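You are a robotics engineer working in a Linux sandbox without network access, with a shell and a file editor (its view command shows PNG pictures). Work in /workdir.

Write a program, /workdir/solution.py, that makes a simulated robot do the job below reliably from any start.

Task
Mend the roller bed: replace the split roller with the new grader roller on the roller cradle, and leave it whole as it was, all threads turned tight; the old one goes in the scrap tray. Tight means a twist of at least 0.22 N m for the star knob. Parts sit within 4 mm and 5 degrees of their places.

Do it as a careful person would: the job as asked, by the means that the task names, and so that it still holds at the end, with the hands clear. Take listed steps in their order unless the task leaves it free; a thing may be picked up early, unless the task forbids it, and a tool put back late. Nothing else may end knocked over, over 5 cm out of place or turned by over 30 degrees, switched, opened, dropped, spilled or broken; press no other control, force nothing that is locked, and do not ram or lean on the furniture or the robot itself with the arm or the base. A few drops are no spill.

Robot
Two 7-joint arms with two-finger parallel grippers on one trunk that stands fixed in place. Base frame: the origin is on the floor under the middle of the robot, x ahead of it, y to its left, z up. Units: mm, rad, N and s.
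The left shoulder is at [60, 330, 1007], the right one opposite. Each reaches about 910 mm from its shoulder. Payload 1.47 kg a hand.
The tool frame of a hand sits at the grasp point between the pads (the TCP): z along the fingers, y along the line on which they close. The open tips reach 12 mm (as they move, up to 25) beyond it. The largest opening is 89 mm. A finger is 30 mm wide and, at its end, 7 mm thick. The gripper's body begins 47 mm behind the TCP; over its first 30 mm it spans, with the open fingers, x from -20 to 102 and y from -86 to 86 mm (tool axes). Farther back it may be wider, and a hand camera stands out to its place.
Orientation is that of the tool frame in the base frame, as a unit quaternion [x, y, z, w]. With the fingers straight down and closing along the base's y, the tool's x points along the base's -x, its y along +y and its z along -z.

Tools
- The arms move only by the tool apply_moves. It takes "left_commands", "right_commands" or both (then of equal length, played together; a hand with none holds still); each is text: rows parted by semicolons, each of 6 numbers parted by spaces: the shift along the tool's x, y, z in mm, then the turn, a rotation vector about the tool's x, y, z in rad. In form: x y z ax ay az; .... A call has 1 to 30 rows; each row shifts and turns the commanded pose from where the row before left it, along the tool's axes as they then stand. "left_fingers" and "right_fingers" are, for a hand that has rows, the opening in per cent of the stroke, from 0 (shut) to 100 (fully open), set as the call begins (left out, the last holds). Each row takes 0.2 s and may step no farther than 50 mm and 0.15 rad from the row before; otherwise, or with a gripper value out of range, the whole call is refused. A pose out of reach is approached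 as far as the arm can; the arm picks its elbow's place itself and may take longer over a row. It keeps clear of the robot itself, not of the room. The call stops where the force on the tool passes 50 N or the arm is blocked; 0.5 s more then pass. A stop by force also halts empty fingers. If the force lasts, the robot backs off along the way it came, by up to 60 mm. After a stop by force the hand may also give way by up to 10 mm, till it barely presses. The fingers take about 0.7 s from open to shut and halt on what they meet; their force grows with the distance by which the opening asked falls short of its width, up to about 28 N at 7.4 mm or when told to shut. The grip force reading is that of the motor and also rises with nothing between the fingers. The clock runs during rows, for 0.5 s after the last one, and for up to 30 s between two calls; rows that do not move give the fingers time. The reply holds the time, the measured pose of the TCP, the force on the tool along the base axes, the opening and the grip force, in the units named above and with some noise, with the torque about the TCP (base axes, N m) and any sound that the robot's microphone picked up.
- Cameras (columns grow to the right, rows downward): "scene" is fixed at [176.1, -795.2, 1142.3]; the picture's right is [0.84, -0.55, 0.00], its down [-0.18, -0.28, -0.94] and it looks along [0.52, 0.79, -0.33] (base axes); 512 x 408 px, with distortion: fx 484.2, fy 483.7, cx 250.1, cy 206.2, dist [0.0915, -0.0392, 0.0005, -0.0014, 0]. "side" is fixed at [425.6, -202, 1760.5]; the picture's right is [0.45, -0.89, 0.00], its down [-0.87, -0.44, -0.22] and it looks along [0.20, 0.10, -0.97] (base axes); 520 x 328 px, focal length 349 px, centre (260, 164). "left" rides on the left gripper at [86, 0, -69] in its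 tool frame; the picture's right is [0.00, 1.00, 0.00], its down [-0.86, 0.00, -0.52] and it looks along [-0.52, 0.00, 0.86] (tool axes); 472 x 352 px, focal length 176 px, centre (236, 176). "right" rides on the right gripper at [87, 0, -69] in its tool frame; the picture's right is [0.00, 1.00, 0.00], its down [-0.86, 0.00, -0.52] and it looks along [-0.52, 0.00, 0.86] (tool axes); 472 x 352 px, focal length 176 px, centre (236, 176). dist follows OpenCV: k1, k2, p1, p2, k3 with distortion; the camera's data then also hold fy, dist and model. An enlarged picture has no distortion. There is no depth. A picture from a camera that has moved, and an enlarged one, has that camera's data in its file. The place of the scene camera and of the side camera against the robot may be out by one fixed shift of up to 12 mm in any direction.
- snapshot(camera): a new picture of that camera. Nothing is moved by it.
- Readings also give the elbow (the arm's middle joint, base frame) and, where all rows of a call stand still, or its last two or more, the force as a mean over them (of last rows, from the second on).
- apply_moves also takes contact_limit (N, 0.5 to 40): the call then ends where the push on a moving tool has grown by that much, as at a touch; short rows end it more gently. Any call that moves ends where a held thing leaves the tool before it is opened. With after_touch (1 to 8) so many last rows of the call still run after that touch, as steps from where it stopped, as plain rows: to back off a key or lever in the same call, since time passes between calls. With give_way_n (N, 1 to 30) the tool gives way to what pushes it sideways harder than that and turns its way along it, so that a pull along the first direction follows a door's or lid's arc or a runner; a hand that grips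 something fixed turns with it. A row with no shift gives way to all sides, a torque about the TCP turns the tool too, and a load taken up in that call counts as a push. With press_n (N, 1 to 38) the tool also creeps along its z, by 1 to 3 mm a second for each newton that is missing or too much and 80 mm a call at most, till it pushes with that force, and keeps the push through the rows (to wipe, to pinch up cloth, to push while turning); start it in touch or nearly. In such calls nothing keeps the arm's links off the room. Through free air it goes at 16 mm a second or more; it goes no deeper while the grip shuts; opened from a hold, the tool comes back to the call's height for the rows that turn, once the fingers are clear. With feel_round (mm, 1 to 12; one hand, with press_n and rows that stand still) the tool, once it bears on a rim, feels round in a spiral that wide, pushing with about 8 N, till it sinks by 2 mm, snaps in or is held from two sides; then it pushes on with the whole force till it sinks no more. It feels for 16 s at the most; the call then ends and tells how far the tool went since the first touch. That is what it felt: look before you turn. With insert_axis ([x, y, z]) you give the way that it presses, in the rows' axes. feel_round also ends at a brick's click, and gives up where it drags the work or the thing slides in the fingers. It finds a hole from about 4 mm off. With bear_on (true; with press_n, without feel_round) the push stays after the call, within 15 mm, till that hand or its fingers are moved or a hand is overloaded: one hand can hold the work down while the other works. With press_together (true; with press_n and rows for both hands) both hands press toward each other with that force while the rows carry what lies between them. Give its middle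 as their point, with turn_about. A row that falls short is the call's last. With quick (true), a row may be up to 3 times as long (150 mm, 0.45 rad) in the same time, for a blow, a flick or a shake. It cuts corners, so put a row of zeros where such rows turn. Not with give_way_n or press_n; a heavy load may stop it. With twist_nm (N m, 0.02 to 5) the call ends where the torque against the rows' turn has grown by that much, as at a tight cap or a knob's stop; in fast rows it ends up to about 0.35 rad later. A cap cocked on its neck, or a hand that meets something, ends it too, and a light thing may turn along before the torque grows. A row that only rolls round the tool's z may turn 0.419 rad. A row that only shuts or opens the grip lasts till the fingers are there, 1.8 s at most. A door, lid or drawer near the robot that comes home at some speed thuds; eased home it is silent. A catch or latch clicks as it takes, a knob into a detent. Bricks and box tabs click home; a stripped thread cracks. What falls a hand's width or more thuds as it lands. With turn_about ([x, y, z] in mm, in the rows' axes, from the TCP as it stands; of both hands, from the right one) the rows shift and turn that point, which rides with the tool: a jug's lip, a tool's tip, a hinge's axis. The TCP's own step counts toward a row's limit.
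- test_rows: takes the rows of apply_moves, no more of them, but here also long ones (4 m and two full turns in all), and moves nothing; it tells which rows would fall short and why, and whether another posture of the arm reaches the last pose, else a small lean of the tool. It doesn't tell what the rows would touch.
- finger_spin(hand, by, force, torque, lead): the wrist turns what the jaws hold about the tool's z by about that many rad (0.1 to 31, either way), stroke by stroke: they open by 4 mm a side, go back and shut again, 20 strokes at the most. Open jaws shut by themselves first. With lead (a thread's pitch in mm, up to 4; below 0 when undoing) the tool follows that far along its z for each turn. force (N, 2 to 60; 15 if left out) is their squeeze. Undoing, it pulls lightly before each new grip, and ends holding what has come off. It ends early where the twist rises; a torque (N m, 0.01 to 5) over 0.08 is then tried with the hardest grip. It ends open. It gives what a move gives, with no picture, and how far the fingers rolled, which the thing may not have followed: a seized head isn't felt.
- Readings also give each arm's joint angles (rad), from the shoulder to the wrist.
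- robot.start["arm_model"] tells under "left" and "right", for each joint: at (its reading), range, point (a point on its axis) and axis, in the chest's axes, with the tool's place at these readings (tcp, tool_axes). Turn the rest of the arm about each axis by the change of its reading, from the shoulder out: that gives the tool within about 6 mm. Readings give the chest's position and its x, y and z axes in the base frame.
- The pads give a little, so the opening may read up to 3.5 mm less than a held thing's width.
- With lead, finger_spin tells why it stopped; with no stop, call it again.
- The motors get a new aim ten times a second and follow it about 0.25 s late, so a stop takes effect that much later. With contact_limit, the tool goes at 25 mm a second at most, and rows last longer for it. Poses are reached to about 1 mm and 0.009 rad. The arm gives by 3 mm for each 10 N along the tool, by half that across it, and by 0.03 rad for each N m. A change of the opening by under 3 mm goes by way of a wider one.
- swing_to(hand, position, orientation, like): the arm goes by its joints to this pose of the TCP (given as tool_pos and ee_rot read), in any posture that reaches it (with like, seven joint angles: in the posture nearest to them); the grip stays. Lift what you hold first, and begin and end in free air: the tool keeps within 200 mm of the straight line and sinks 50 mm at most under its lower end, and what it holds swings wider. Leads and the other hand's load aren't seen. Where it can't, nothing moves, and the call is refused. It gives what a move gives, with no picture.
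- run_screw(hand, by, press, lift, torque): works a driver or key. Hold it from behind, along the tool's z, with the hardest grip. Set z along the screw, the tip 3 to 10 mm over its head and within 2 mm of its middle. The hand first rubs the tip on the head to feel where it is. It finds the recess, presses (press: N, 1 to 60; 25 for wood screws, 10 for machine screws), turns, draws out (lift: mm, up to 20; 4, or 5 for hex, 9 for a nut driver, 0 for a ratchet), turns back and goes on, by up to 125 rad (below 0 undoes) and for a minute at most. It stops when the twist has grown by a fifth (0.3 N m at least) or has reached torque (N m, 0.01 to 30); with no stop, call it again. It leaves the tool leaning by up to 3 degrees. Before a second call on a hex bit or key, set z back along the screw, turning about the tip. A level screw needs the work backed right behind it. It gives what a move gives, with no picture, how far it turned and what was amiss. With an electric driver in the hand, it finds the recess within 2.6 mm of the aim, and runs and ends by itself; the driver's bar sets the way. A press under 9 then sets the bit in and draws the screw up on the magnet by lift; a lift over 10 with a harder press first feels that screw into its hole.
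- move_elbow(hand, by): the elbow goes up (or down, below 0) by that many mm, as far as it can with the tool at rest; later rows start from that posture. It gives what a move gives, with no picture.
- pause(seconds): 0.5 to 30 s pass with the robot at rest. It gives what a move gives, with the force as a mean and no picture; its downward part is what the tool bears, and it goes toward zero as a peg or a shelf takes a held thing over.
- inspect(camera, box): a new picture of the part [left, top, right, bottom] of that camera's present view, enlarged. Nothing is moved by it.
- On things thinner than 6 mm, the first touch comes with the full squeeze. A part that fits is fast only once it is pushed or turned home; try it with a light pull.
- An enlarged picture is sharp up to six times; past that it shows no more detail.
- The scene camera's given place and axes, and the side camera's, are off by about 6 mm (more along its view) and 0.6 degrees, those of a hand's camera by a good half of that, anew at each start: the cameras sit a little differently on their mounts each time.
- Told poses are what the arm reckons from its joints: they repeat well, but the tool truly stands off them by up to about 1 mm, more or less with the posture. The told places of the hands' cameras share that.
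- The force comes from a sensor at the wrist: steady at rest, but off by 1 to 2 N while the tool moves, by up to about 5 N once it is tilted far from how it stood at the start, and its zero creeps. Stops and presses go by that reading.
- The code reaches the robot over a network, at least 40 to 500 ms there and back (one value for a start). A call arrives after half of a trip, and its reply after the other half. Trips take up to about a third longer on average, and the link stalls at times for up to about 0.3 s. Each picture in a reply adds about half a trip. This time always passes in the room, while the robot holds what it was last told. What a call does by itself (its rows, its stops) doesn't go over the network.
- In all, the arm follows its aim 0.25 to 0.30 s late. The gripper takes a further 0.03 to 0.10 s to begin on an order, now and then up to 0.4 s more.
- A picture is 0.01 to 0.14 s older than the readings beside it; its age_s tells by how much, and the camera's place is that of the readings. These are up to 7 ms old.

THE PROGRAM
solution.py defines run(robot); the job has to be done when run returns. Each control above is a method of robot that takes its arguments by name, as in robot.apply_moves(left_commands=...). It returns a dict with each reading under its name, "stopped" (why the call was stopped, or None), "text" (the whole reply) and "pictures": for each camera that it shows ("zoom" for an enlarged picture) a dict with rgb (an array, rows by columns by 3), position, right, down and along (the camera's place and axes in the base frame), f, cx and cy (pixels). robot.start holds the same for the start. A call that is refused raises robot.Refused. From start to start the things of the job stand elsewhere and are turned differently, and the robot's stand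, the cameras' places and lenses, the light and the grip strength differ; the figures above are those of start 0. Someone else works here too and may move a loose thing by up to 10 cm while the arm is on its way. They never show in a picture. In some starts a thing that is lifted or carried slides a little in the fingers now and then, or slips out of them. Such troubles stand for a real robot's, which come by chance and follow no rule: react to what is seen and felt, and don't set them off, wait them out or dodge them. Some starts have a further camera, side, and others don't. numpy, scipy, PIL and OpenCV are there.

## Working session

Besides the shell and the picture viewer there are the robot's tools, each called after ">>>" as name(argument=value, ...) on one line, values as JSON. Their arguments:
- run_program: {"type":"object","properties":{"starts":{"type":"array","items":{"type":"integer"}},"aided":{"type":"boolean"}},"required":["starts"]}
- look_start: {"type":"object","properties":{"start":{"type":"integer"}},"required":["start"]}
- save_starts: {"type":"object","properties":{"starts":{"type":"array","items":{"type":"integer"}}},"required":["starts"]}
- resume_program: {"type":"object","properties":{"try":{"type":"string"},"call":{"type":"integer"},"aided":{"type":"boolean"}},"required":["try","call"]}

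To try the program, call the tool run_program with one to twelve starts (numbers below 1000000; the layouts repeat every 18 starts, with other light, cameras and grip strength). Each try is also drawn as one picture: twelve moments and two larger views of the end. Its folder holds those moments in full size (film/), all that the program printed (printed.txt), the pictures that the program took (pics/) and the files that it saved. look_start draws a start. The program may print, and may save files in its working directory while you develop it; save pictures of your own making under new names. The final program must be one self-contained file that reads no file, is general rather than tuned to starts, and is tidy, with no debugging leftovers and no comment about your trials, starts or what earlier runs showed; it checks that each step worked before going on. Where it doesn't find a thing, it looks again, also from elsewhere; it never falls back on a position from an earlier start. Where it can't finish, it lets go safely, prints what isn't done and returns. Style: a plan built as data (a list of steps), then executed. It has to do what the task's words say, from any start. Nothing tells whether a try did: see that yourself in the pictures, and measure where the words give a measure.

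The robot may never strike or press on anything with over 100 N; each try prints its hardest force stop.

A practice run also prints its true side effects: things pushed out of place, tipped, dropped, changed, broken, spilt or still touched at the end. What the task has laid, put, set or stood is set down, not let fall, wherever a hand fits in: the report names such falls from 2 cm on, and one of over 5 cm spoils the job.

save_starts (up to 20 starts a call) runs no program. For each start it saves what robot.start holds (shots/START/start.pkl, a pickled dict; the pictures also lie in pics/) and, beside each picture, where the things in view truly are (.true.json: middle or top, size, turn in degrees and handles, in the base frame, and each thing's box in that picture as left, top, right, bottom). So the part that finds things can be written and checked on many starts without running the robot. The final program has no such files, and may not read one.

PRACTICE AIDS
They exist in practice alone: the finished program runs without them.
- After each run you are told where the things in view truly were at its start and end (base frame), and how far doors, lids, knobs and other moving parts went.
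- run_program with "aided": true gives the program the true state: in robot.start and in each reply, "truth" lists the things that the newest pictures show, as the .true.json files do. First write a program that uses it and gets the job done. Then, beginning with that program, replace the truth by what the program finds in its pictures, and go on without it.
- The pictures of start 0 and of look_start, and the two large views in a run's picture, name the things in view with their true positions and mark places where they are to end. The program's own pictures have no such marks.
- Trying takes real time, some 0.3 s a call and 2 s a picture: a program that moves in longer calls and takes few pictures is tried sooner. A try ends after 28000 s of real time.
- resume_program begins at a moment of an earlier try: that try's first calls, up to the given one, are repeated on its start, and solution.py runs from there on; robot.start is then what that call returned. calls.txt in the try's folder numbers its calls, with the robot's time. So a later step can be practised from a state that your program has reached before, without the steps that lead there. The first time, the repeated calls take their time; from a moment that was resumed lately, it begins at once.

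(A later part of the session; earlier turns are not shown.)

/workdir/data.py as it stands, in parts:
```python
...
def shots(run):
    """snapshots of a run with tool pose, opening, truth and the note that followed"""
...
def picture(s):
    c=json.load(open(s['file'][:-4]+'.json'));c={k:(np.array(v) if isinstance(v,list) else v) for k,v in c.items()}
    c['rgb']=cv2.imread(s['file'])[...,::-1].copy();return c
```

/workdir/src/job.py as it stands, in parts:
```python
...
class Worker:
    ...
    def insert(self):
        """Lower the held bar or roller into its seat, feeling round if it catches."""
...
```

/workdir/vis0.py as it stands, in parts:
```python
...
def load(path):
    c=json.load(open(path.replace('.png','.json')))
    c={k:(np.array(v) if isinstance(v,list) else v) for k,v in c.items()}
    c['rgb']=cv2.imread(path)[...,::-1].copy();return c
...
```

```bash
cd /workdir && cat src/eyes_truth.py src/dev.py data.py vis0.py build_aided.sh; ls runs; ls runs/014_start20 runs/014_start20/pics | head -80
```

```text
class Eyes:
    NAMES={Knob:'star knob',Bar:'keeper bar',Roller:'grader roller',SplitRoller:'split roller',Tray:'scrap tray'}
    def __init__(s,robot,bench): s.robot=robot;s.bench=bench
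    def look(s,arm,part=None):
        r=s.robot.snapshot(camera=arm.side);c=r['pictures'][arm.side];T=r['truth']
        if part is not None:
            SPY.say('look',part.name,part.pose[:3,3])
            if isinstance(part,Knob):
                d=part.pose[:3,3]-c['position'];z=d@c['along'];u=c['cx']+c['f']*(d@c['right'])/z;v=c['cy']+c['f']*(d@c['down'])/z
                w=c['f']*45/z;u=np.clip(u,w,472-w);v=np.clip(v,w*.75,352-w*.75)
                s.robot.inspect(camera=arm.side,box=[int(u-w),int(v-.75*w),int(u+w),int(v+.75*w)])
        return dict(arm=arm,tool=arm.pose,truth=T)
    def pose(s,t):
        return shift(*t['centre'])@turn(z=(t['yaw']+(0 if t['name']=='keeper bar' else 90))*DEG)
    def all(s,view,kind): return [t for t in view['truth'] if t['name']==s.NAMES[kind] and 'centre' in t]
    def find_bed(s,views):
        b=s.bench;V=dict(truth=s.robot.start['truth']+views[0]['truth']+views[1]['truth'])
        K=np.array([t['centre'] for t in s.all(V,Knob)]);b.bed=shift((K[:,0].min()+K[:,0].max())/2,K[0,1],740)
        b.table=apply(b.bed,[[-165,-650,0],[400,-650,0],[400,650,0],[-165,650,0]])[:,:2].astype(np.float32)
        for n,sd in(('near',-1),('far',1)):
            b.parts[n+' knob']=Knob(n+' knob',seat=b.bed@shift(sd*WALL,0,82.5))
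            b.parts[n+' bar']=Bar(n+' bar',seat=b.bed@shift(sd*WALL,0,60)@turn(z=math.pi/2))
        seat=b.bed@shift(0,-30,45)
        b.parts['split roller']=SplitRoller('split roller',seat=seat)
        b.cradle=s.pose(max(s.all(V,Roller),key=lambda t:t['centre'][1]))
        b.parts['new roller']=Roller('new roller',b.cradle,seat)
        b.parts['scrap tray']=Tray('scrap tray',s.pose(s.all(V,Tray)[-1]))
    def calibrate(s,views): pass
    def find(s,view,part):
        c=s.all(view,type(part))
        if type(part) is Roller: c=[t for t in c if min(np.linalg.norm(np.array(t['centre'])-apply(s.bench.bed,(0,v,45))) for v in(-90,30,90))>8]
        c=[t for t in c if all(np.linalg.norm(np.array(t['centre'])-o.pose[:3,3])>8 for o in s.bench.parts.values() if o is not part and type(o) is type(part))]
        if not c: SPY.say('not found',part.name);return False
        t=min(c,key=lambda t:np.linalg.norm(np.array(t['centre'])-part.pose[:3,3]))
        d=np.linalg.norm(np.array(t['centre'])-part.pose[:3,3])
        if d>3: SPY.say('MOVED',part.name,d,t)
        if t['centre'][2]<700: return False
        if isinstance(part,(Knob,Bar)) and t['tilt']>25: raise NotDone('tipped %s'%t)
        part.pose=s.pose(t)
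        if type(part) is Roller and abs(t['centre'][2]-785)<2 and abs(t['centre'][1]-s.bench.bed[1,3])>140: s.bench.cradle=part.pose
        if part.seat is not None: part.seated=distance(part.pose,part.seat)<3
        return True
    def grip_on(s,view,part,grip):
        c=s.all(view,type(part));P=view['tool']@inverse(grip)
        if not c: return grip
        t=min(c,key=lambda t:np.linalg.norm(np.array(t['centre'])-P[:3,3]))
        d=apply(inverse(view['tool']),t['centre'])-inverse(grip)[:3,3]
        SPY.say('in hand',part.name,d,'tilt',t['tilt'],t.get('foot_top_z'),'SLID' if np.linalg.norm(d)>2 else '')
        if np.linalg.norm(d)<1.3: return grip
        return inverse(shift(d[0],0,d[2])@inverse(grip))


# ---- development only
import json as _json, time as _time
class Spy:
    def __init__(s, robot):
        s._r=robot; s.start=robot.start; s.Refused=robot.Refused; s._f=open('log.jsonl','w'); s._n=0; s.truth=robot.start.get('truth',[]); s.clock=0; s.tag=''
    def say(s,*a):
        s._f.write(_json.dumps({'say':' '.join(str(np.round(x,2).tolist()) if isinstance(x,(np.ndarray,float)) else str(x) for x in a),'n':s._n,'t':s.clock})+'\n'); s._f.flush()
    def __getattr__(s,name):
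        f=getattr(s._r,name)
        def call(**k):
            a={x:(len(v.split(';')) if x.endswith('commands') else v) for x,v in k.items()}
            try: r=f(**k)
            except s.Refused as e:
                s._f.write(_json.dumps({'n':s._n,'call':name,'args':a,'refused':str(e)},default=str)+'\n'); raise
            s._n+=1; s.clock=r.get('clock',s.clock)
            side=k.get('hand') or ('left' if 'left_commands' in k else 'right' if 'right_commands' in k else k.get('camera') if k.get('camera') in('left','right') else None)
            o={'n':s._n,'call':name,'args':a,'t':s.clock,'side':side}
            for sd in ([side] if side else ['left','right']):
                for key in ('tool_pos','ee_rot','force','moment','opening','finger_force','joint angles'):
                    if f'{sd}_{key}' in r: o[key if side else sd+key]=r[f'{sd}_{key}']
            if r.get('stopped'): o['stopped']=r['stopped']
            if r.get('heard'): o['heard']=r['heard']
            ex=[l for l in r.get('text','').split('\n') if 'reach' in l or 'rolled' in l]
            if ex: o['text']=ex
            if r.get('pictures') and 'truth' in r: s.truth=o['truth']=r['truth']
            s._f.write(_json.dumps(o,default=lambda v:np.asarray(v).tolist())+'\n'); s._f.flush()
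            return r
        return call
_run=run
def run(robot):
    global SPY
    SPY=Spy(robot); _run(SPY)
import json,glob,os,numpy as np,cv2
from scipy.spatial.transform import Rotation as Rot
def shots(run):
    """snapshots of a run with tool pose, opening, truth and the note that followed"""
    L=[json.loads(l) for l in open(run+'/log.jsonl')];out=[];step='';last={}
    for i,o in enumerate(L):
        if 'tool_pos' in o: last[o['side']]=o
        if o.get('say','').startswith('STEP'): step=o['say'][5:]
        if o.get('call') in('snapshot','inspect') and 'refused' not in o:
            f=glob.glob(f"{run}/pics/{o['n']:03d}_*.png")
            if not f: continue
            o={**last[o['side']],**o}
            T=np.eye(4);T[:3,3]=o['tool_pos'];T[:3,:3]=Rot.from_quat(o['ee_rot']).as_matrix()
            says=[]
            for x in L[i+1:i+5]:
                if 'say' in x: says.append(x['say'])
                elif x.get('call')!='inspect': break
            out.append(dict(file=f[0],tool=T,opening=o['opening'],truth=o.get('truth',[]),side=o['side'],n=o['n'],step=step,says=says,zoom=o['call']=='inspect',ff=o['finger_force']))
    return out
def picture(s):
    c=json.load(open(s['file'][:-4]+'.json'));c={k:(np.array(v) if isinstance(v,list) else v) for k,v in c.items()}
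    c['rgb']=cv2.imread(s['file'])[...,::-1].copy();return c
import numpy as np,cv2,json,pickle
def load(path):
    c=json.load(open(path.replace('.png','.json')))
    c={k:(np.array(v) if isinstance(v,list) else v) for k,v in c.items()}
    c['rgb']=cv2.imread(path)[...,::-1].copy();return c
def proj(c,P):
    d=np.asarray(P,float)-c['position']; z=d@c['along']
    x=(d@c['right'])/z;y=(d@c['down'])/z
    if 'dist' in c:
        k1,k2,p1,p2,k3=c['dist'];r2=np.minimum(x*x+y*y,1.5);g=1+k1*r2+k2*r2**2+k3*r2**3
        x,y=x*g+2*p1*x*y+p2*(r2+2*x*x),y*g+p1*(r2+2*y*y)+2*p2*x*y
    uv=np.stack([c['cx']+c['f']*x,c['cy']+c.get('fy',c['f'])*y],-1);uv[z<=0]=-1e4
    return uv
def ortho(c,x0,x1,y0,y1,z,res):
    X,Y=np.meshgrid(np.arange(x1,x0,-res),np.arange(y1,y0,-res),indexing='ij')
    uv=proj(c,np.stack([X,Y,np.full_like(X,z,dtype=float)],-1)).astype(np.float32)
    return cv2.remap(c['rgb'],uv[...,0],uv[...,1],cv2.INTER_LINEAR)
def hit(c,u,v,z):
    d=c['along']+c['right']*(u-c['cx'])/c['f']+c['down']*(v-c['cy'])/c['f']
    return c['position']+d*(z-c['position'][2])/d[2]
cd /workdir; cat src/geo.py src/parts.py src/eyes_truth.py src/job.py src/dev.py > solution.py
002_start0
003_start0
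004_start0
005_start0
006_start14
007_start14
008_start0
008_start14
009_start10
009_start11
009_start14
009_start2
009_start5
009_start7
010_start14
011_start0
011_start11
012_start0
012_start11
012_start5
013_start14
013_start7
014_start19
014_start20
014_start21
014_start22
014_start24
014_start26
014_start27
014_start28
014_start30
014_start31
014_start33
014_start35
runs/014_start20:
calls.txt
film
film.png
log.jsonl
pics
printed.txt
solution.py

runs/014_start20/pics:
000_left.json
000_left.png
000_right.json
000_right.png
000_scene.json
000_scene.png
000_side.json
000_side.png
002_left.json
002_left.png
005_right.json
005_right.png
009_left.json
009_left.png
011_left.json
011_left.png
014_left.json
014_left.png
020_right.json
020_right.png
023_right.json
023_right.png
025_right.json
025_right.png
082_left.json
082_left.png
084_zoom.json
084_zoom.png
181_left.json
181_left.png
182_zoom.json
182_zoom.png
200_right.json
200_right.png
220_left.json
220_left.png
241_right.json
241_right.png
244_right.json
244_right.png
256_left.json
256_left.png
265_left.json
265_left.png
273_left.json
273_left.png
276_left.json
276_left.png
286_left.json
286_left.png
297_left.json
297_left.png
302_right.json
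302_right.png
313_right.json
313_right.png
322_right.json
322_right.png
326_left.json
326_left.png
327_zoom.json
327_zoom.png
334_left.json
334_left.png
335_zoom.json
335_zoom.png
423_left.json
423_left.png
424_zoom.json
424_zoom.png
```

```bash
cd /workdir && cat runs/014_start20/calls.txt | cut -c1-150 | head -40; grep -n -E 'snapshot|inspect' runs/014_start20/calls.txt | cut -c1-120; python3 -c "
import json
for l in open('runs/014_start20/log.jsonl'):
    o=json.loads(l)
    if o.get('call') in('snapshot','inspect'): print(o['n'],o['call'],o['side'],end='; ')
"; cat runs/014_start20/pics/082_left.json; cat runs/014_start20/pics/084_zoom.json; cat runs/014_start20/pics/000_scene.json
```

```text
1 4.3 s swing_to
2 4.7 s snapshot
3 9.0 s swing_to
4 9.3 s snapshot
5 11.9 s swing_to
6 15.0 s apply_moves
7 15.3 s snapshot
8 18.7 s apply_moves
9 19.1 s snapshot
10 22.6 s apply_moves
11 22.8 s snapshot
12 24.4 s apply_moves
13 27.4 s swing_to
14 32.2 s apply_moves
15 34.2 s apply_moves
16 34.5 s snapshot
17 37.9 s apply_moves
18 38.3 s snapshot
19 41.7 s apply_moves
20 42.0 s snapshot
21 46.1 s apply_moves
22 48.5 s swing_to
23 55.2 s apply_moves
24 58.8 s apply_moves
25 60.7 s apply_moves
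26 63.5 s apply_moves
27 67.0 s apply_moves
28 69.0 s apply_moves
29 74.9 s apply_moves
30 79.0 s apply_moves
31 80.3 s apply_moves
32 81.5 s apply_moves
33 86.2 s apply_moves
34 90.3 s apply_moves
35 92.1 s apply_moves
36 96.8 s apply_moves
37 100.8 s apply_moves
38 102.0 s apply_moves
39 103.9 s apply_moves
40 108.6 s apply_moves
2:2 4.7 s snapshot
4:4 9.3 s snapshot
7:7 15.3 s snapshot
9:9 19.1 s snapshot
11:11 22.8 s snapshot
16:16 34.5 s snapshot
18:18 38.3 s snapshot
20:20 42.0 s snapshot
61:61 165.8 s snapshot
62:62 166.2 s inspect
146:146 341.4 s snapshot
147:147 341.8 s inspect
164:164 377.0 s snapshot
182:182 415.2 s snapshot
201:201 454.9 s snapshot
204:204 458.2 s snapshot
215:215 477.7 s snapshot
223:223 493.3 s snapshot
231:231 506.6 s snapshot
234:234 510.7 s snapshot
243:243 528.7 s snapshot
254:254 546.2 s snapshot
258:258 554.1 s snapshot
269:269 574.3 s snapshot
277:277 587.9 s snapshot
281:281 595.0 s snapshot
282:282 595.5 s inspect
289:289 610.1 s snapshot
290:290 610.5 s inspect
373:373 792.1 s snapshot
374:374 792.6 s inspect
376:376 796.2 s snapshot
377:377 796.6 s inspect
387:387 815.1 s snapshot
388:388 815.6 s inspect
441:441 954.8 s snapshot
442:442 955.3 s inspect
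444:444 960.1 s snapshot
448:448 968.7 s snapshot
2 snapshot left; 4 snapshot right; 7 snapshot left; 9 snapshot left; 11 snapshot left; 16 snapshot right; 18 snapshot right; 20 snapshot right; 61 snapshot left; 62 inspect left; 146 snapshot left; 147 inspect left; 164 snapshot right; 182 snapshot left; 201 snapshot right; 204 snapshot right; 215 snapshot left; 223 snapshot left; 231 snapshot left; 234 snapshot left; 243 snapshot left; 254 snapshot left; 258 snapshot right; 269 snapshot right; 277 snapshot right; 281 snapshot left; 282 inspect left; 289 snapshot left; 290 inspect left; 373 snapshot left; 374 inspect left; 376 snapshot left; 377 inspect left; 387 snapshot left; 388 inspect left; 441 snapshot left; 442 inspect left; 444 snapshot left; 448 snapshot right; {"position": [677.6, 409.0, 864.1], "right": [-0.0043, -1.0, -0.0057], "down": [-0.8567, 0.0007, 0.5158], "along": [-0.5158, 0.0072, -0.8567], "f": 176.2, "cx": 236.0, "cy": 176.0, "age_s": 0.02}{"position": [677.6, 409.0, 864.0], "right": [-0.0043, -1.0, -0.0057], "down": [-0.8566, 0.0007, 0.516], "along": [-0.516, 0.0072, -0.8565], "f": 639.4, "cx": 234.2, "cy": 39.9, "age_s": 0.013}{"position": [-54.4, 865.3, 1244.7], "right": [-0.7789, -0.6272, 0.0], "down": [-0.1813, 0.2251, -0.9573], "along": [0.6004, -0.7456, -0.2891], "f": 547.3, "cx": 250.1, "cy": 206.2, "fy": 546.7, "dist": [0.0915, -0.0392, 0.0005, -0.0014, 0], "model": "radial", "age_s": 0.028}
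```

```bash
cd /workdir && python3 - <<'E'
import re
s=open('data.py').read()
s=s.replace("""out=[];step='';last={}
""","""out=[];step='';last={}
    files=sorted((f for f in glob.glob(run+'/pics/*.png') if not os.path.basename(f).startswith('000_')),key=lambda f:int(os.path.basename(f).split('_')[0]));k=0
""")
s=s.replace("""            f=glob.glob(f"{run}/pics/{o['n']:03d}_*.png")
            if not f: continue
""","""            f=files[k:k+1];k+=1
            if not f: continue
            assert f[0].endswith('zoom.png' if o['call']=='inspect' else o['side']+'.png'),(f,o['n'])
""")
open('data.py','w').write(s)
E
python3 - <<'E'
import sys;sys.path.insert(0,'/workdir')
import os;os.chdir('/workdir')
from data import *
for r in sorted(glob.glob('runs/01[34]*')):
    S=shots(r);e=[]
    for s in S:
        c=picture(s);p=np.linalg.inv(s['tool'])@np.r_[c['position'],1];e.append(p[:3])
    e=np.array(e);print(r,len(S),np.median(e,0).round(1),np.ptp(e,axis=0).round(1))
for i,s in enumerate(shots('runs/014_start20')): print(i,s['file'].split('/')[-1],s['step'],s['opening'],s['says'][:1])
E
cat /tmp/f.py; cat /tmp/mont.py
```

```text
runs/013_start14 45 [ 86.2  -0.  -69.6] [1.7 1.8 1.6]
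runs/013_start7 44 [ 86.6  -0.3 -69.5] [1.8 2.4 1.6]
runs/014_start19 49 [ 86.5   0.7 -69.7] [1.7 1.5 1.9]
runs/014_start20 39 [ 86.2  -0.4 -69.5] [2.1 2.4 1.7]
runs/014_start21 39 [ 87.1   0.1 -69.2] [1.3 1.6 1.5]
runs/014_start22 39 [ 86.6  -0.4 -69.4] [1.7 1.7 1.7]
runs/014_start24 43 [ 86.4  -0.5 -69.4] [1.9 2.1 1.7]
runs/014_start26 39 [ 87.2  -0.6 -69.3] [1.9 2.2 1.6]
runs/014_start27 39 [ 86.3   0.5 -69.5] [2.1 2.  1.8]
runs/014_start28 44 [ 86.4  -0.2 -69.5] [2.  2.2 1.7]
runs/014_start30 39 [ 86.3  -0.2 -69.5] [1.5 1.5 1.3]
runs/014_start31 39 [ 87.    0.4 -69.3] [2.4 1.7 1.8]
runs/014_start33 39 [ 86.4  -0.3 -69.4] [1.9 2.  1.6]
runs/014_start35 39 [ 87.    0.6 -69.4] [2.2 1.6 2.1]
0 002_left.png find the bed, the new roller and the scrap tray 88.9 []
1 005_right.png find the bed, the new roller and the scrap tray 88.9 []
2 009_left.png find the bed, the new roller and the scrap tray 88.9 []
3 011_left.png find the bed, the new roller and the scrap tray 88.9 []
4 014_left.png find the bed, the new roller and the scrap tray 88.9 []
5 020_right.png find the bed, the new roller and the scrap tray 88.9 []
6 023_right.png find the bed, the new roller and the scrap tray 88.9 []
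7 025_right.png find the bed, the new roller and the scrap tray 88.9 ['STEP unscrew the near star knob']
8 082_left.png unscrew the near star knob 35.5 ['look near knob [591.6, 409.03, 772.6]']
9 084_zoom.png unscrew the near star knob 35.5 ['in hand near knob [0.4, 0.03, -0.4] tilt 0 [761.0, 786.0] ']
10 181_left.png unscrew the far star knob 35.5 ['look far knob [748.64, 409.52, 772.17]']
11 182_zoom.png unscrew the far star knob 35.5 ['in hand far knob [-0.81, 0.05, -0.12] tilt 1 [760.0, 785.0] ']
12 200_right.png lift off the near keeper bar 16.0 ['look near bar [656.95, -190.0, 785.1]']
13 220_left.png lift off the far keeper bar 16.0 ['look far bar [670.22, -141.6, 784.95]']
14 241_right.png put the split roller in the scrap tray 29.6 []
15 244_right.png put the split roller in the scrap tray 29.6 ['look split roller [669.62, -289.6, 793.1]']
16 256_left.png put the new roller in the bed 43.7 ['look new roller [705.0, 255.0, 785.0]']
17 265_left.png put the new roller in the bed 29.2 ['look new roller [670.35, 20.43, 809.7]']
18 273_left.png put the new roller in the bed 43.7 ['look new roller [670.0, 20.0, 785.0]']
19 276_left.png put the far keeper bar back 25.7 ['look far bar [670.47, -142.46, 750.15]']
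20 286_left.png put the far keeper bar back 16.0 ['look far bar [747.72, 50.69, 834.35]']
21 297_left.png put the far keeper bar back 25.7 ['look far bar [748.0, 50.0, 800.0]']
22 302_right.png put the near keeper bar back 25.7 ['look near bar [658.1, -190.0, 750.7]']
23 313_right.png put the near keeper bar back 16.0 ['look near bar [591.42, 49.89, 835.3]']
24 322_right.png put the near keeper bar back 25.7 ['look near bar [592.0, 50.0, 800.0]']
25 326_left.png screw the far star knob on tight 47.6 ['look far knob [748.24, 410.18, 752.36]']
26 327_zoom.png screw the far star knob on tight 47.6 []
27 334_left.png screw the far star knob on tight 35.5 ['look far knob [746.77, 49.91, 850.38]']
28 335_zoom.png screw the far star knob on tight 35.5 ['in hand far knob [0.47, 0.09, -0.46] tilt 0 [839.0, 864.0] ']
29 423_left.png screw the far star knob on tight 48.0 ['look far knob [748.0, 50.0, 822.5]']
30 424_zoom.png screw the far star knob on tight 48.0 ['STEP screw the near star knob on tight']
31 426_left.png screw the near star knob on tight 48.0 ['look near knob [592.33, 409.86, 751.8]']
32 427_zoom.png screw the near star knob on tight 48.0 []
33 438_left.png screw the near star knob on tight 35.1 ['look near knob [591.18, 49.76, 850.8]']
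34 439_zoom.png screw the near star knob on tight 35.1 ['in hand near knob [-0.55, -0.55, -0.2] tilt 0 [839.0, 864.0] ']
35 495_left.png screw the near star knob on tight 48.4 ['look near knob [592.0, 50.0, 822.5]']
36 496_zoom.png screw the near star knob on tight 48.4 ['STEP look over the finished bed']
37 498_left.png look over the finished bed 88.5 []
38 502_right.png look over the finished bed 88.9 []
import sys;sys.path.insert(0,'/workdir')
from data import *
from vis0 import proj
S=[s for s in shots('runs/014_start30') if not s['zoom']]
print([(s['n'],s['opening']) for s in S])
ims=[]
for want in (25.5,47.5,88.8):
    s=min([s for s in S if s['ff']<5][::-1],key=lambda s:abs(s['opening']-want));c=picture(s)
    Z,Y=np.meshgrid(np.arange(-70,35,0.25),np.arange(-20,100,0.25),indexing='ij')
    P=np.stack([np.full_like(Y,15),Y,Z],-1)@s['tool'][:3,:3].T+s['tool'][:3,3]
    uv=proj(c,P).astype(np.float32);im=cv2.remap(c['rgb'],uv[...,0],uv[...,1],cv2.INTER_CUBIC)
    im=(255*(im/255)**0.55).astype(np.uint8)[...,::-1].copy()
    for y in range(-20,100,10): cv2.line(im,((y+20)*4,0),((y+20)*4,420),(0,255,255) if y else (0,0,255),1) if y%20==0 else None
    for z in range(-60,35,20): cv2.line(im,(0,(z+70)*4),(480,(z+70)*4),(0,255,255) if z else (0,0,255),1)
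    cv2.putText(im,str(s['opening']),(400,410),0,0.7,(255,0,0),2);ims.append(im)
cv2.imwrite('view/a3.png',np.hstack(ims))
import sys,cv2,numpy as np
out,cols,scale=sys.argv[1],int(sys.argv[2]),float(sys.argv[3])
ims=[cv2.imread(f) for f in sys.argv[4:]]
ims=[cv2.resize(i,None,fx=scale,fy=scale,interpolation=cv2.INTER_CUBIC if scale>1 else cv2.INTER_AREA) for i in ims]
H=max(i.shape[0] for i in ims);W=max(i.shape[1] for i in ims)
rows=(len(ims)+cols-1)//cols
m=np.zeros((rows*H,cols*W,3),np.uint8)
for k,i in enumerate(ims): m[k//cols*H:k//cols*H+i.shape[0],k%cols*W:k%cols*W+i.shape[1]]=i
cv2.imwrite(out,m)
```

```bash
cd /workdir && python3 /tmp/f.py && R=runs/014_start20/pics && python3 /tmp/mont.py view/m1.png 4 1 $R/002_left.png $R/005_right.png $R/009_left.png $R/011_left.png $R/014_left.png $R/082_left.png $R/084_zoom.png $R/200_right.png $R/220_left.png $R/241_right.png $R/244_right.png $R/256_left.png $R/265_left.png $R/273_left.png $R/276_left.png $R/286_left.png
```

```text
[(2, 88.8), (4, 88.8), (7, 88.8), (9, 88.8), (11, 88.8), (16, 88.8), (18, 88.8), (20, 88.8), (60, 35.6), (146, 35.2), (164, 15.9), (185, 15.9), (206, 29.6), (209, 29.6), (217, 43.6), (225, 29.1), (232, 43.6), (235, 25.6), (244, 15.9), (252, 25.6), (256, 25.6), (265, 15.9), (275, 25.6), (280, 47.6), (291, 36.0), (369, 48.4), (372, 48.4), (380, 35.6), (433, 48.4), (436, 88.4), (439, 88.8)]
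```

View /workdir/view/a3.png

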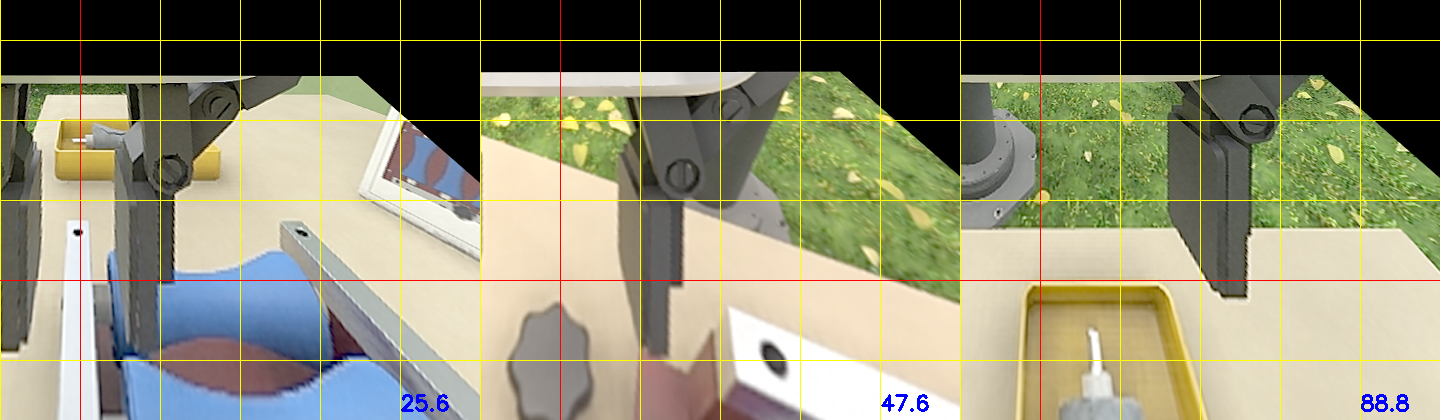

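View /workdir/view/m1.png

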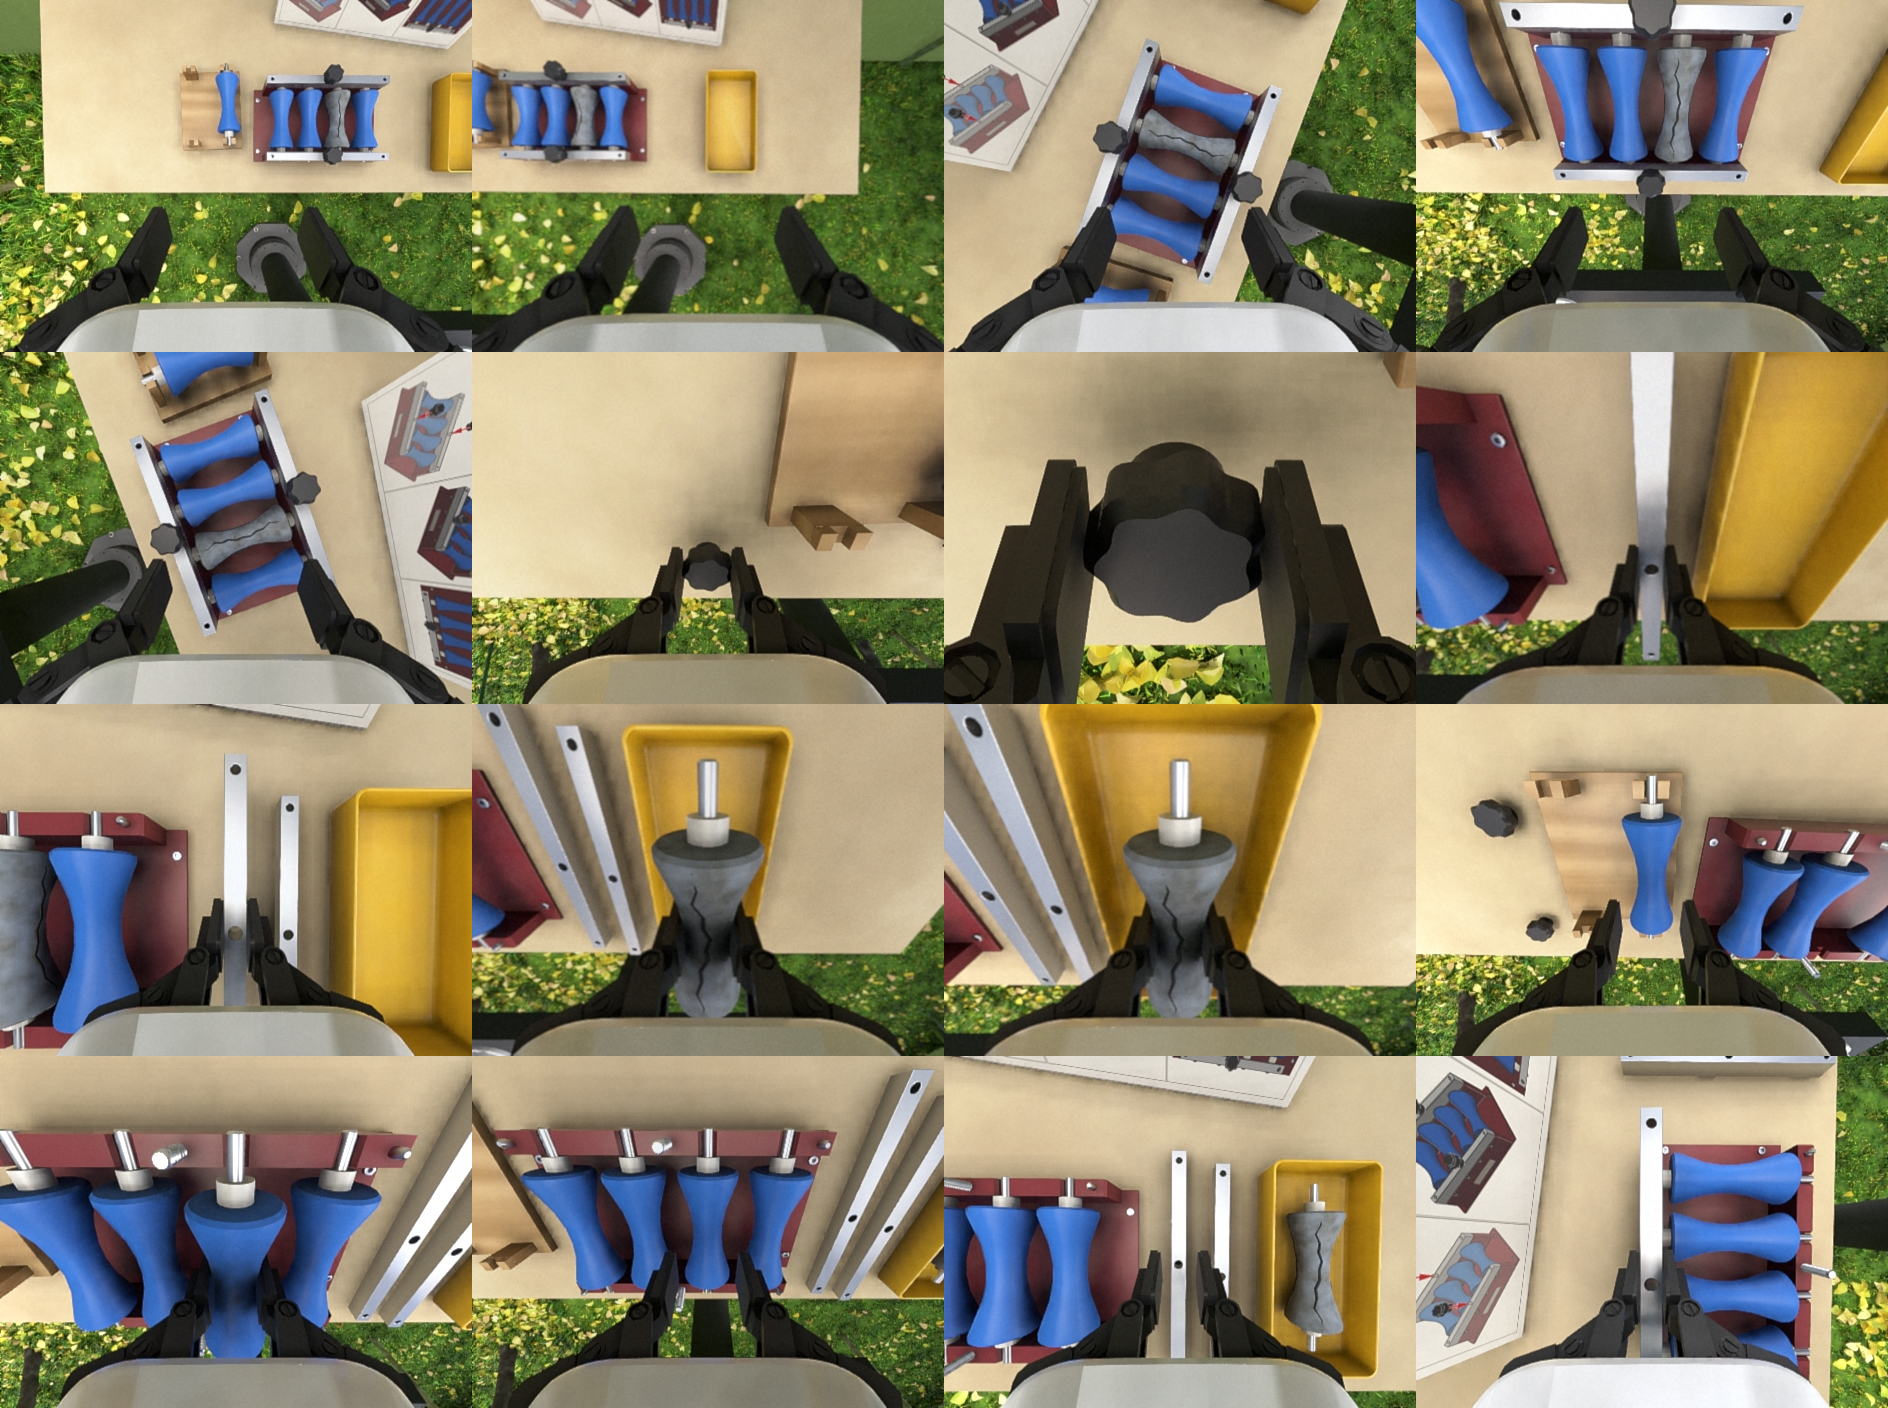

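```bash
cd /workdir && python3 - <<'E'
from data import *
S=shots('runs/014_start20')
for t in S[3]['truth']: print(t)
E
grep -l MOVED runs/01[34]*/log.jsonl; grep -h MOVED runs/01[34]*/log.jsonl | cut -c1-250
R=runs/014_start20/pics; python3 /tmp/mont.py view/m1.png 2 2 $R/011_left.png $R/265_left.png $R/313_right.png $R/334_left.png
```

```text
{'name': 'grader roller', 'centre': [670.0, 140.0, 785.0], 'size': [50.0, 176.0, 50.0], 'yaw': -90.0, 'tilt': 0, 'foot_top_z': [760.0, 810.0]}
{'name': 'grader roller', 'centre': [670.0, 80.0, 785.0], 'size': [50.0, 176.0, 50.0], 'yaw': -90.0, 'tilt': 0, 'foot_top_z': [760.0, 810.0]}
{'name': 'grader roller', 'centre': [705.0, 255.0, 785.0], 'size': [50.0, 176.0, 50.0], 'yaw': -88.0, 'tilt': 11, 'foot_top_z': [756.0, 815.0]}
{'name': 'grader roller', 'centre': [670.0, -40.0, 785.0], 'size': [50.0, 176.0, 50.0], 'yaw': -90.0, 'tilt': 0, 'foot_top_z': [760.0, 810.0]}
{'name': 'keeper bar', 'centre': [592.0, 50.0, 800.0], 'size': [250.0, 16.0, 20.0], 'yaw': -90.0, 'tilt': 0, 'foot_top_z': [790.0, 810.0]}
{'name': 'keeper bar', 'centre': [748.0, 50.0, 800.0], 'size': [250.0, 16.0, 20.0], 'yaw': -90.0, 'tilt': 0, 'foot_top_z': [790.0, 810.0]}
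{'name': 'star knob', 'centre': [592.0, 50.0, 822.0], 'size': [36.0, 36.0, 25.0], 'yaw': -90.0, 'tilt': 0, 'foot_top_z': [810.0, 835.0]}
{'name': 'star knob', 'centre': [748.0, 50.0, 822.0], 'size': [36.0, 36.0, 25.0], 'yaw': -90.0, 'tilt': 0, 'foot_top_z': [810.0, 835.0]}
{'name': 'split roller', 'centre': [670.0, 20.0, 785.0], 'size': [50.0, 176.0, 50.0], 'yaw': -90.0, 'tilt': 0, 'foot_top_z': [760.0, 810.0]}
{'name': 'scrap tray', 'top': [670.0, -290.0, 744.0], 'size': [104.0, 214.0], 'yaw': -90.0}
{'name': 'roller cradle', 'centre': [703.0, 296.0, 765.0], 'size': [140.0, 180.0, 49.0], 'yaw': -88.0, 'tilt': 0, 'foot_top_z': [740.0, 789.0]}
{'name': 'leaflet', 'centre': [978.0, -73.0, 873.0], 'size': [420.0, 193.0, 265.0], 'yaw': -98.0, 'tilt': 0, 'foot_top_z': [740.0, 1005.0]}
{'name': 'scrap tray', 'centre': [670.0, -290.0, 760.0], 'size': [110.0, 220.0, 40.0], 'yaw': -90.0, 'tilt': 0, 'foot_top_z': [740.0, 780.0]}
runs/014_start28/log.jsonl
{"say": "MOVED near bar 91.66 {'name': 'keeper bar', 'centre': [658.0, -72.0, 750.0], 'size': [250.0, 16.0, 20.0], 'yaw': -1.0, 'tilt': 0, 'foot_top_z': [740.0, 760.0]}", "n": 253, "t": 542.5}
```

View /workdir/view/m1.png

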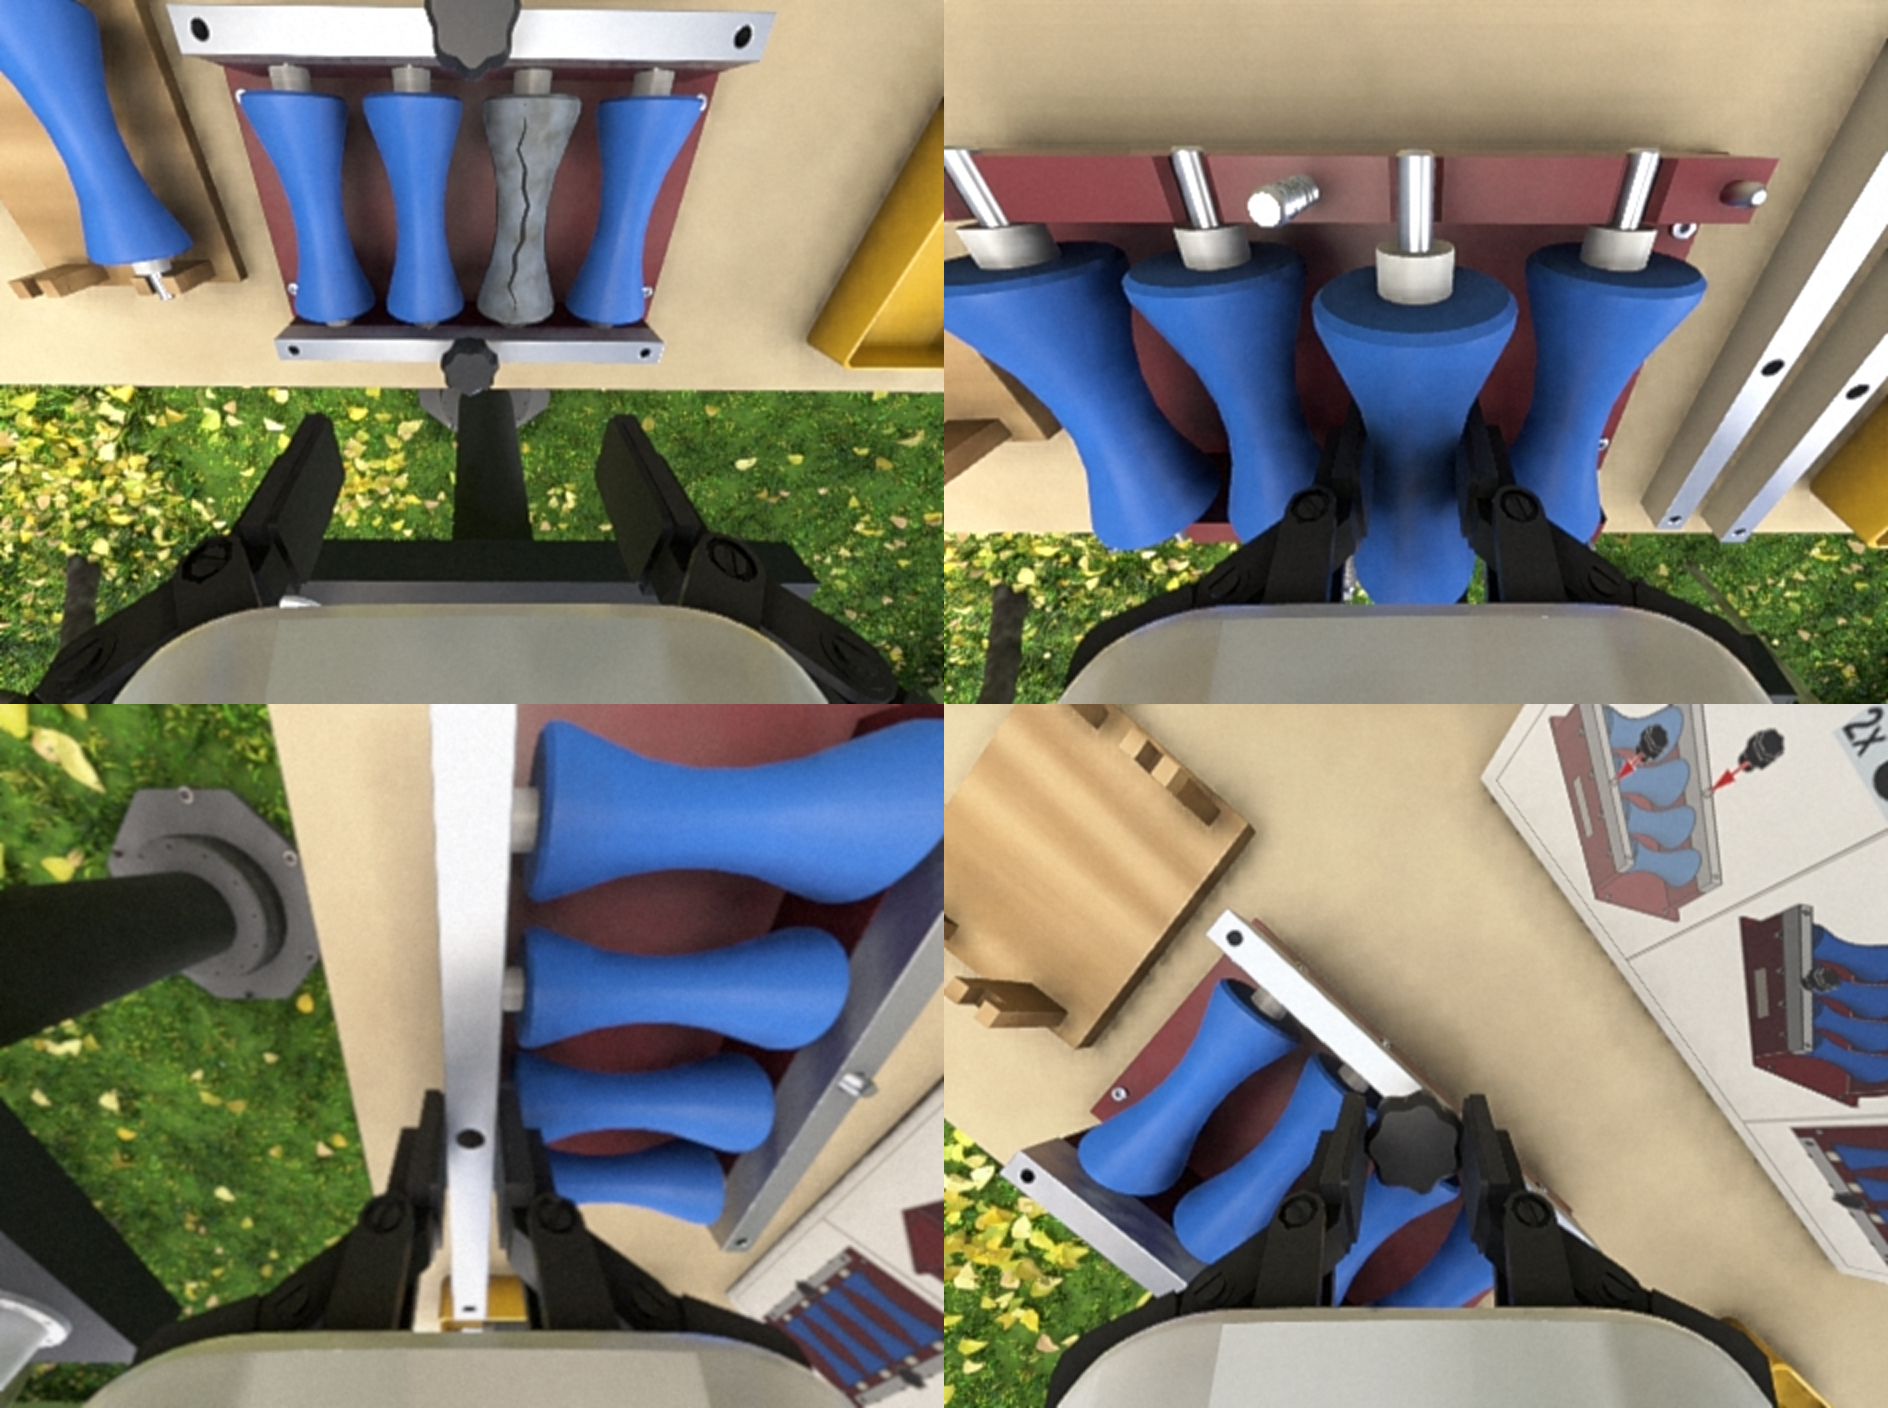

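```bash
cd /workdir && python3 - <<'E'
from data import *
import pickle
np.set_printoptions(suppress=True,precision=2,linewidth=150)
for k in (2,3,4):
  st=pickle.load(open(f'shots/{k}/start.pkl','rb'))
  for sd in('left','right'):
    c=st['pictures'][sd];T=np.eye(4);T[:3,3]=st[sd+'_tool_pos'];T[:3,:3]=Rot.from_quat(st[sd+'_ee_rot']).as_matrix()
    print(k,sd,(np.linalg.inv(T)@np.r_[c['position'],1])[:3],T[:3,:3].T@np.array(c['along'])*100,T[:3,:3].T@np.array(c['right'])*100,c['f'],c['cx'],c['cy'],list(c))
for s in shots('runs/014_start20'):
    if s['zoom']: continue
    c=picture(s);T=s['tool'];print(s['n'],s['side'],(np.linalg.inv(T)@np.r_[c['position'],1])[:3],T[:3,:3].T@c['along']*100,T[:3,:3].T@c['right']*100,c['age_s'],s['opening'])
E
```

```text
2 left [ 87.36   0.6  -69.37] [-51.68   0.    85.6 ] [  0.04 100.     0.02] 176.2 236.0 176.0 ['position', 'right', 'down', 'along', 'f', 'cx', 'cy', 'age_s', 'rgb']
2 right [ 87.3   0.2 -69. ] [-51.84  -0.03  85.52] [  0.13 100.     0.11] 176.2 236.0 176.0 ['position', 'right', 'down', 'along', 'f', 'cx', 'cy', 'age_s', 'rgb']
3 left [ 86.6   0.8 -69.7] [-51.6   -0.02  85.67] [  0.03 100.     0.05] 176.2 236.0 176.0 ['position', 'right', 'down', 'along', 'f', 'cx', 'cy', 'age_s', 'rgb']
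3 right [ 87.3    0.06 -69.  ] [-51.61   0.08  85.65] [  0.03 100.    -0.08] 176.2 236.0 176.0 ['position', 'right', 'down', 'along', 'f', 'cx', 'cy', 'age_s', 'rgb']
4 left [ 86.6   1.  -69.6] [-51.65   0.03  85.63] [ -0.12 100.    -0.1 ] 176.2 236.0 176.0 ['position', 'right', 'down', 'along', 'f', 'cx', 'cy', 'age_s', 'rgb']
4 right [ 87.03   0.35 -68.95] [-51.51  -0.14  85.71] [  0.04 100.     0.18] 176.2 236.0 176.0 ['position', 'right', 'down', 'along', 'f', 'cx', 'cy', 'age_s', 'rgb']
2 left [ 86.28  -0.62 -69.77] [-51.59  -0.28  85.66] [ -0.29 100.     0.15] 0.022 88.9
4 right [ 85.94   0.5  -69.19] [-51.47  -0.03  85.73] [ -0.04 100.     0.01] 0.029 88.9
7 left [ 86.14   0.65 -69.97] [-51.71  -0.23  85.59] [-0.04 99.99  0.24] 0.038 88.9
9 left [ 86.18  -0.1  -69.45] [-51.58  -0.2   85.68] [ -0.27 100.     0.08] 0.018 88.9
11 left [ 87.45  -0.97 -69.81] [-51.62   0.16  85.65] [  0.07 100.    -0.15] 0.024 88.9
16 right [ 86.8    0.29 -68.52] [-51.77  -0.07  85.56] [ -0.   100.     0.09] 0.04 88.9
18 right [ 85.98   0.98 -68.75] [-51.56  -0.23  85.68] [ -0.1  100.     0.21] 0.012 88.9
20 right [ 85.71  -0.66 -69.02] [-51.61   0.08  85.64] [  0.   100.    -0.09] 0.015 88.9
61 left [ 86.    -0.86 -69.5 ] [-51.58   0.    85.67] [ -0.03 100.    -0.03] 0.02 35.5
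146 left [ 85.93   0.15 -69.89] [-51.68  -0.26  85.62] [  0.02 100.     0.31] 0.027 35.5
164 right [ 86.14   0.38 -69.13] [-51.61  -0.01  85.66] [  0.02 100.     0.03] 0.029 16.0
182 left [ 86.05  -0.4  -69.58] [-51.64  -0.16  85.63] [ -0.11 100.     0.12] 0.033 16.0
201 right [ 86.17   0.52 -68.46] [-51.54  -0.17  85.69] [ -0.19 100.     0.08] 0.025 29.6
204 right [ 86.34   0.62 -68.93] [-51.63  -0.16  85.65] [ -0.18 100.     0.08] 0.035 29.6
215 left [ 85.6   -0.14 -69.44] [-51.54  -0.24  85.69] [ -0.12 100.     0.21] 0.036 43.7
223 left [ 86.08  -0.82 -69.72] [-51.44  -0.06  85.76] [  0.05 100.     0.09] 0.039 29.2
231 left [ 85.84  -0.75 -69.23] [-51.65  -0.05  85.63] [ -0.06 100.     0.02] 0.019 43.7
234 left [ 86.27  -0.19 -69.84] [-51.7    0.02  85.6 ] [ -0.17 100.    -0.12] 0.042 25.7
243 left [ 86.51   0.81 -70.03] [-51.82  -0.13  85.53] [ -0.1  100.     0.09] 0.013 16.0
254 left [ 86.36   0.74 -69.7 ] [-51.8   -0.23  85.54] [ -0.04 100.     0.23] 0.033 25.7
258 right [ 86.11   1.44 -68.81] [-51.49  -0.18  85.72] [ -0.02 100.     0.2 ] 0.013 25.7
269 right [ 86.01  -0.63 -68.66] [-51.62   0.17  85.65] [  0.1  100.    -0.14] 0.037 16.0
277 right [ 86.29  -0.52 -68.46] [-51.63   0.04  85.64] [  0.   100.    -0.05] 0.024 25.7
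281 left [ 85.61  -0.4  -69.95] [-51.55  -0.13  85.69] [ -0.09 100.     0.12] 0.022 47.6
289 left [ 86.48  -0.8  -69.6 ] [-51.36  -0.2   85.81] [ -0.11 100.01   0.17] 0.016 35.5
373 left [ 86.38  -0.83 -69.64] [-51.52   0.07  85.72] [ -0.06 100.    -0.12] 0.043 48.0
376 left [ 86.01  -0.59 -69.29] [-51.6   -0.21  85.66] [ -0.11 100.     0.18] 0.022 48.0
387 left [ 87.34  -0.67 -69.71] [-51.63   0.27  85.64] [  0.14 100.01  -0.23] 0.042 35.1
441 left [ 87.6   -0.12 -69.45] [-51.71   0.11  85.59] [ -0.09 100.    -0.19] 0.031 48.4
444 left [ 86.17  -0.57 -69.98] [-51.63  -0.13  85.64] [ -0.07 100.     0.09] 0.044 88.5
448 right [ 86.18   0.51 -69.1 ] [-51.53  -0.3   85.69] [ -0.25 100.     0.19] 0.012 88.9
```

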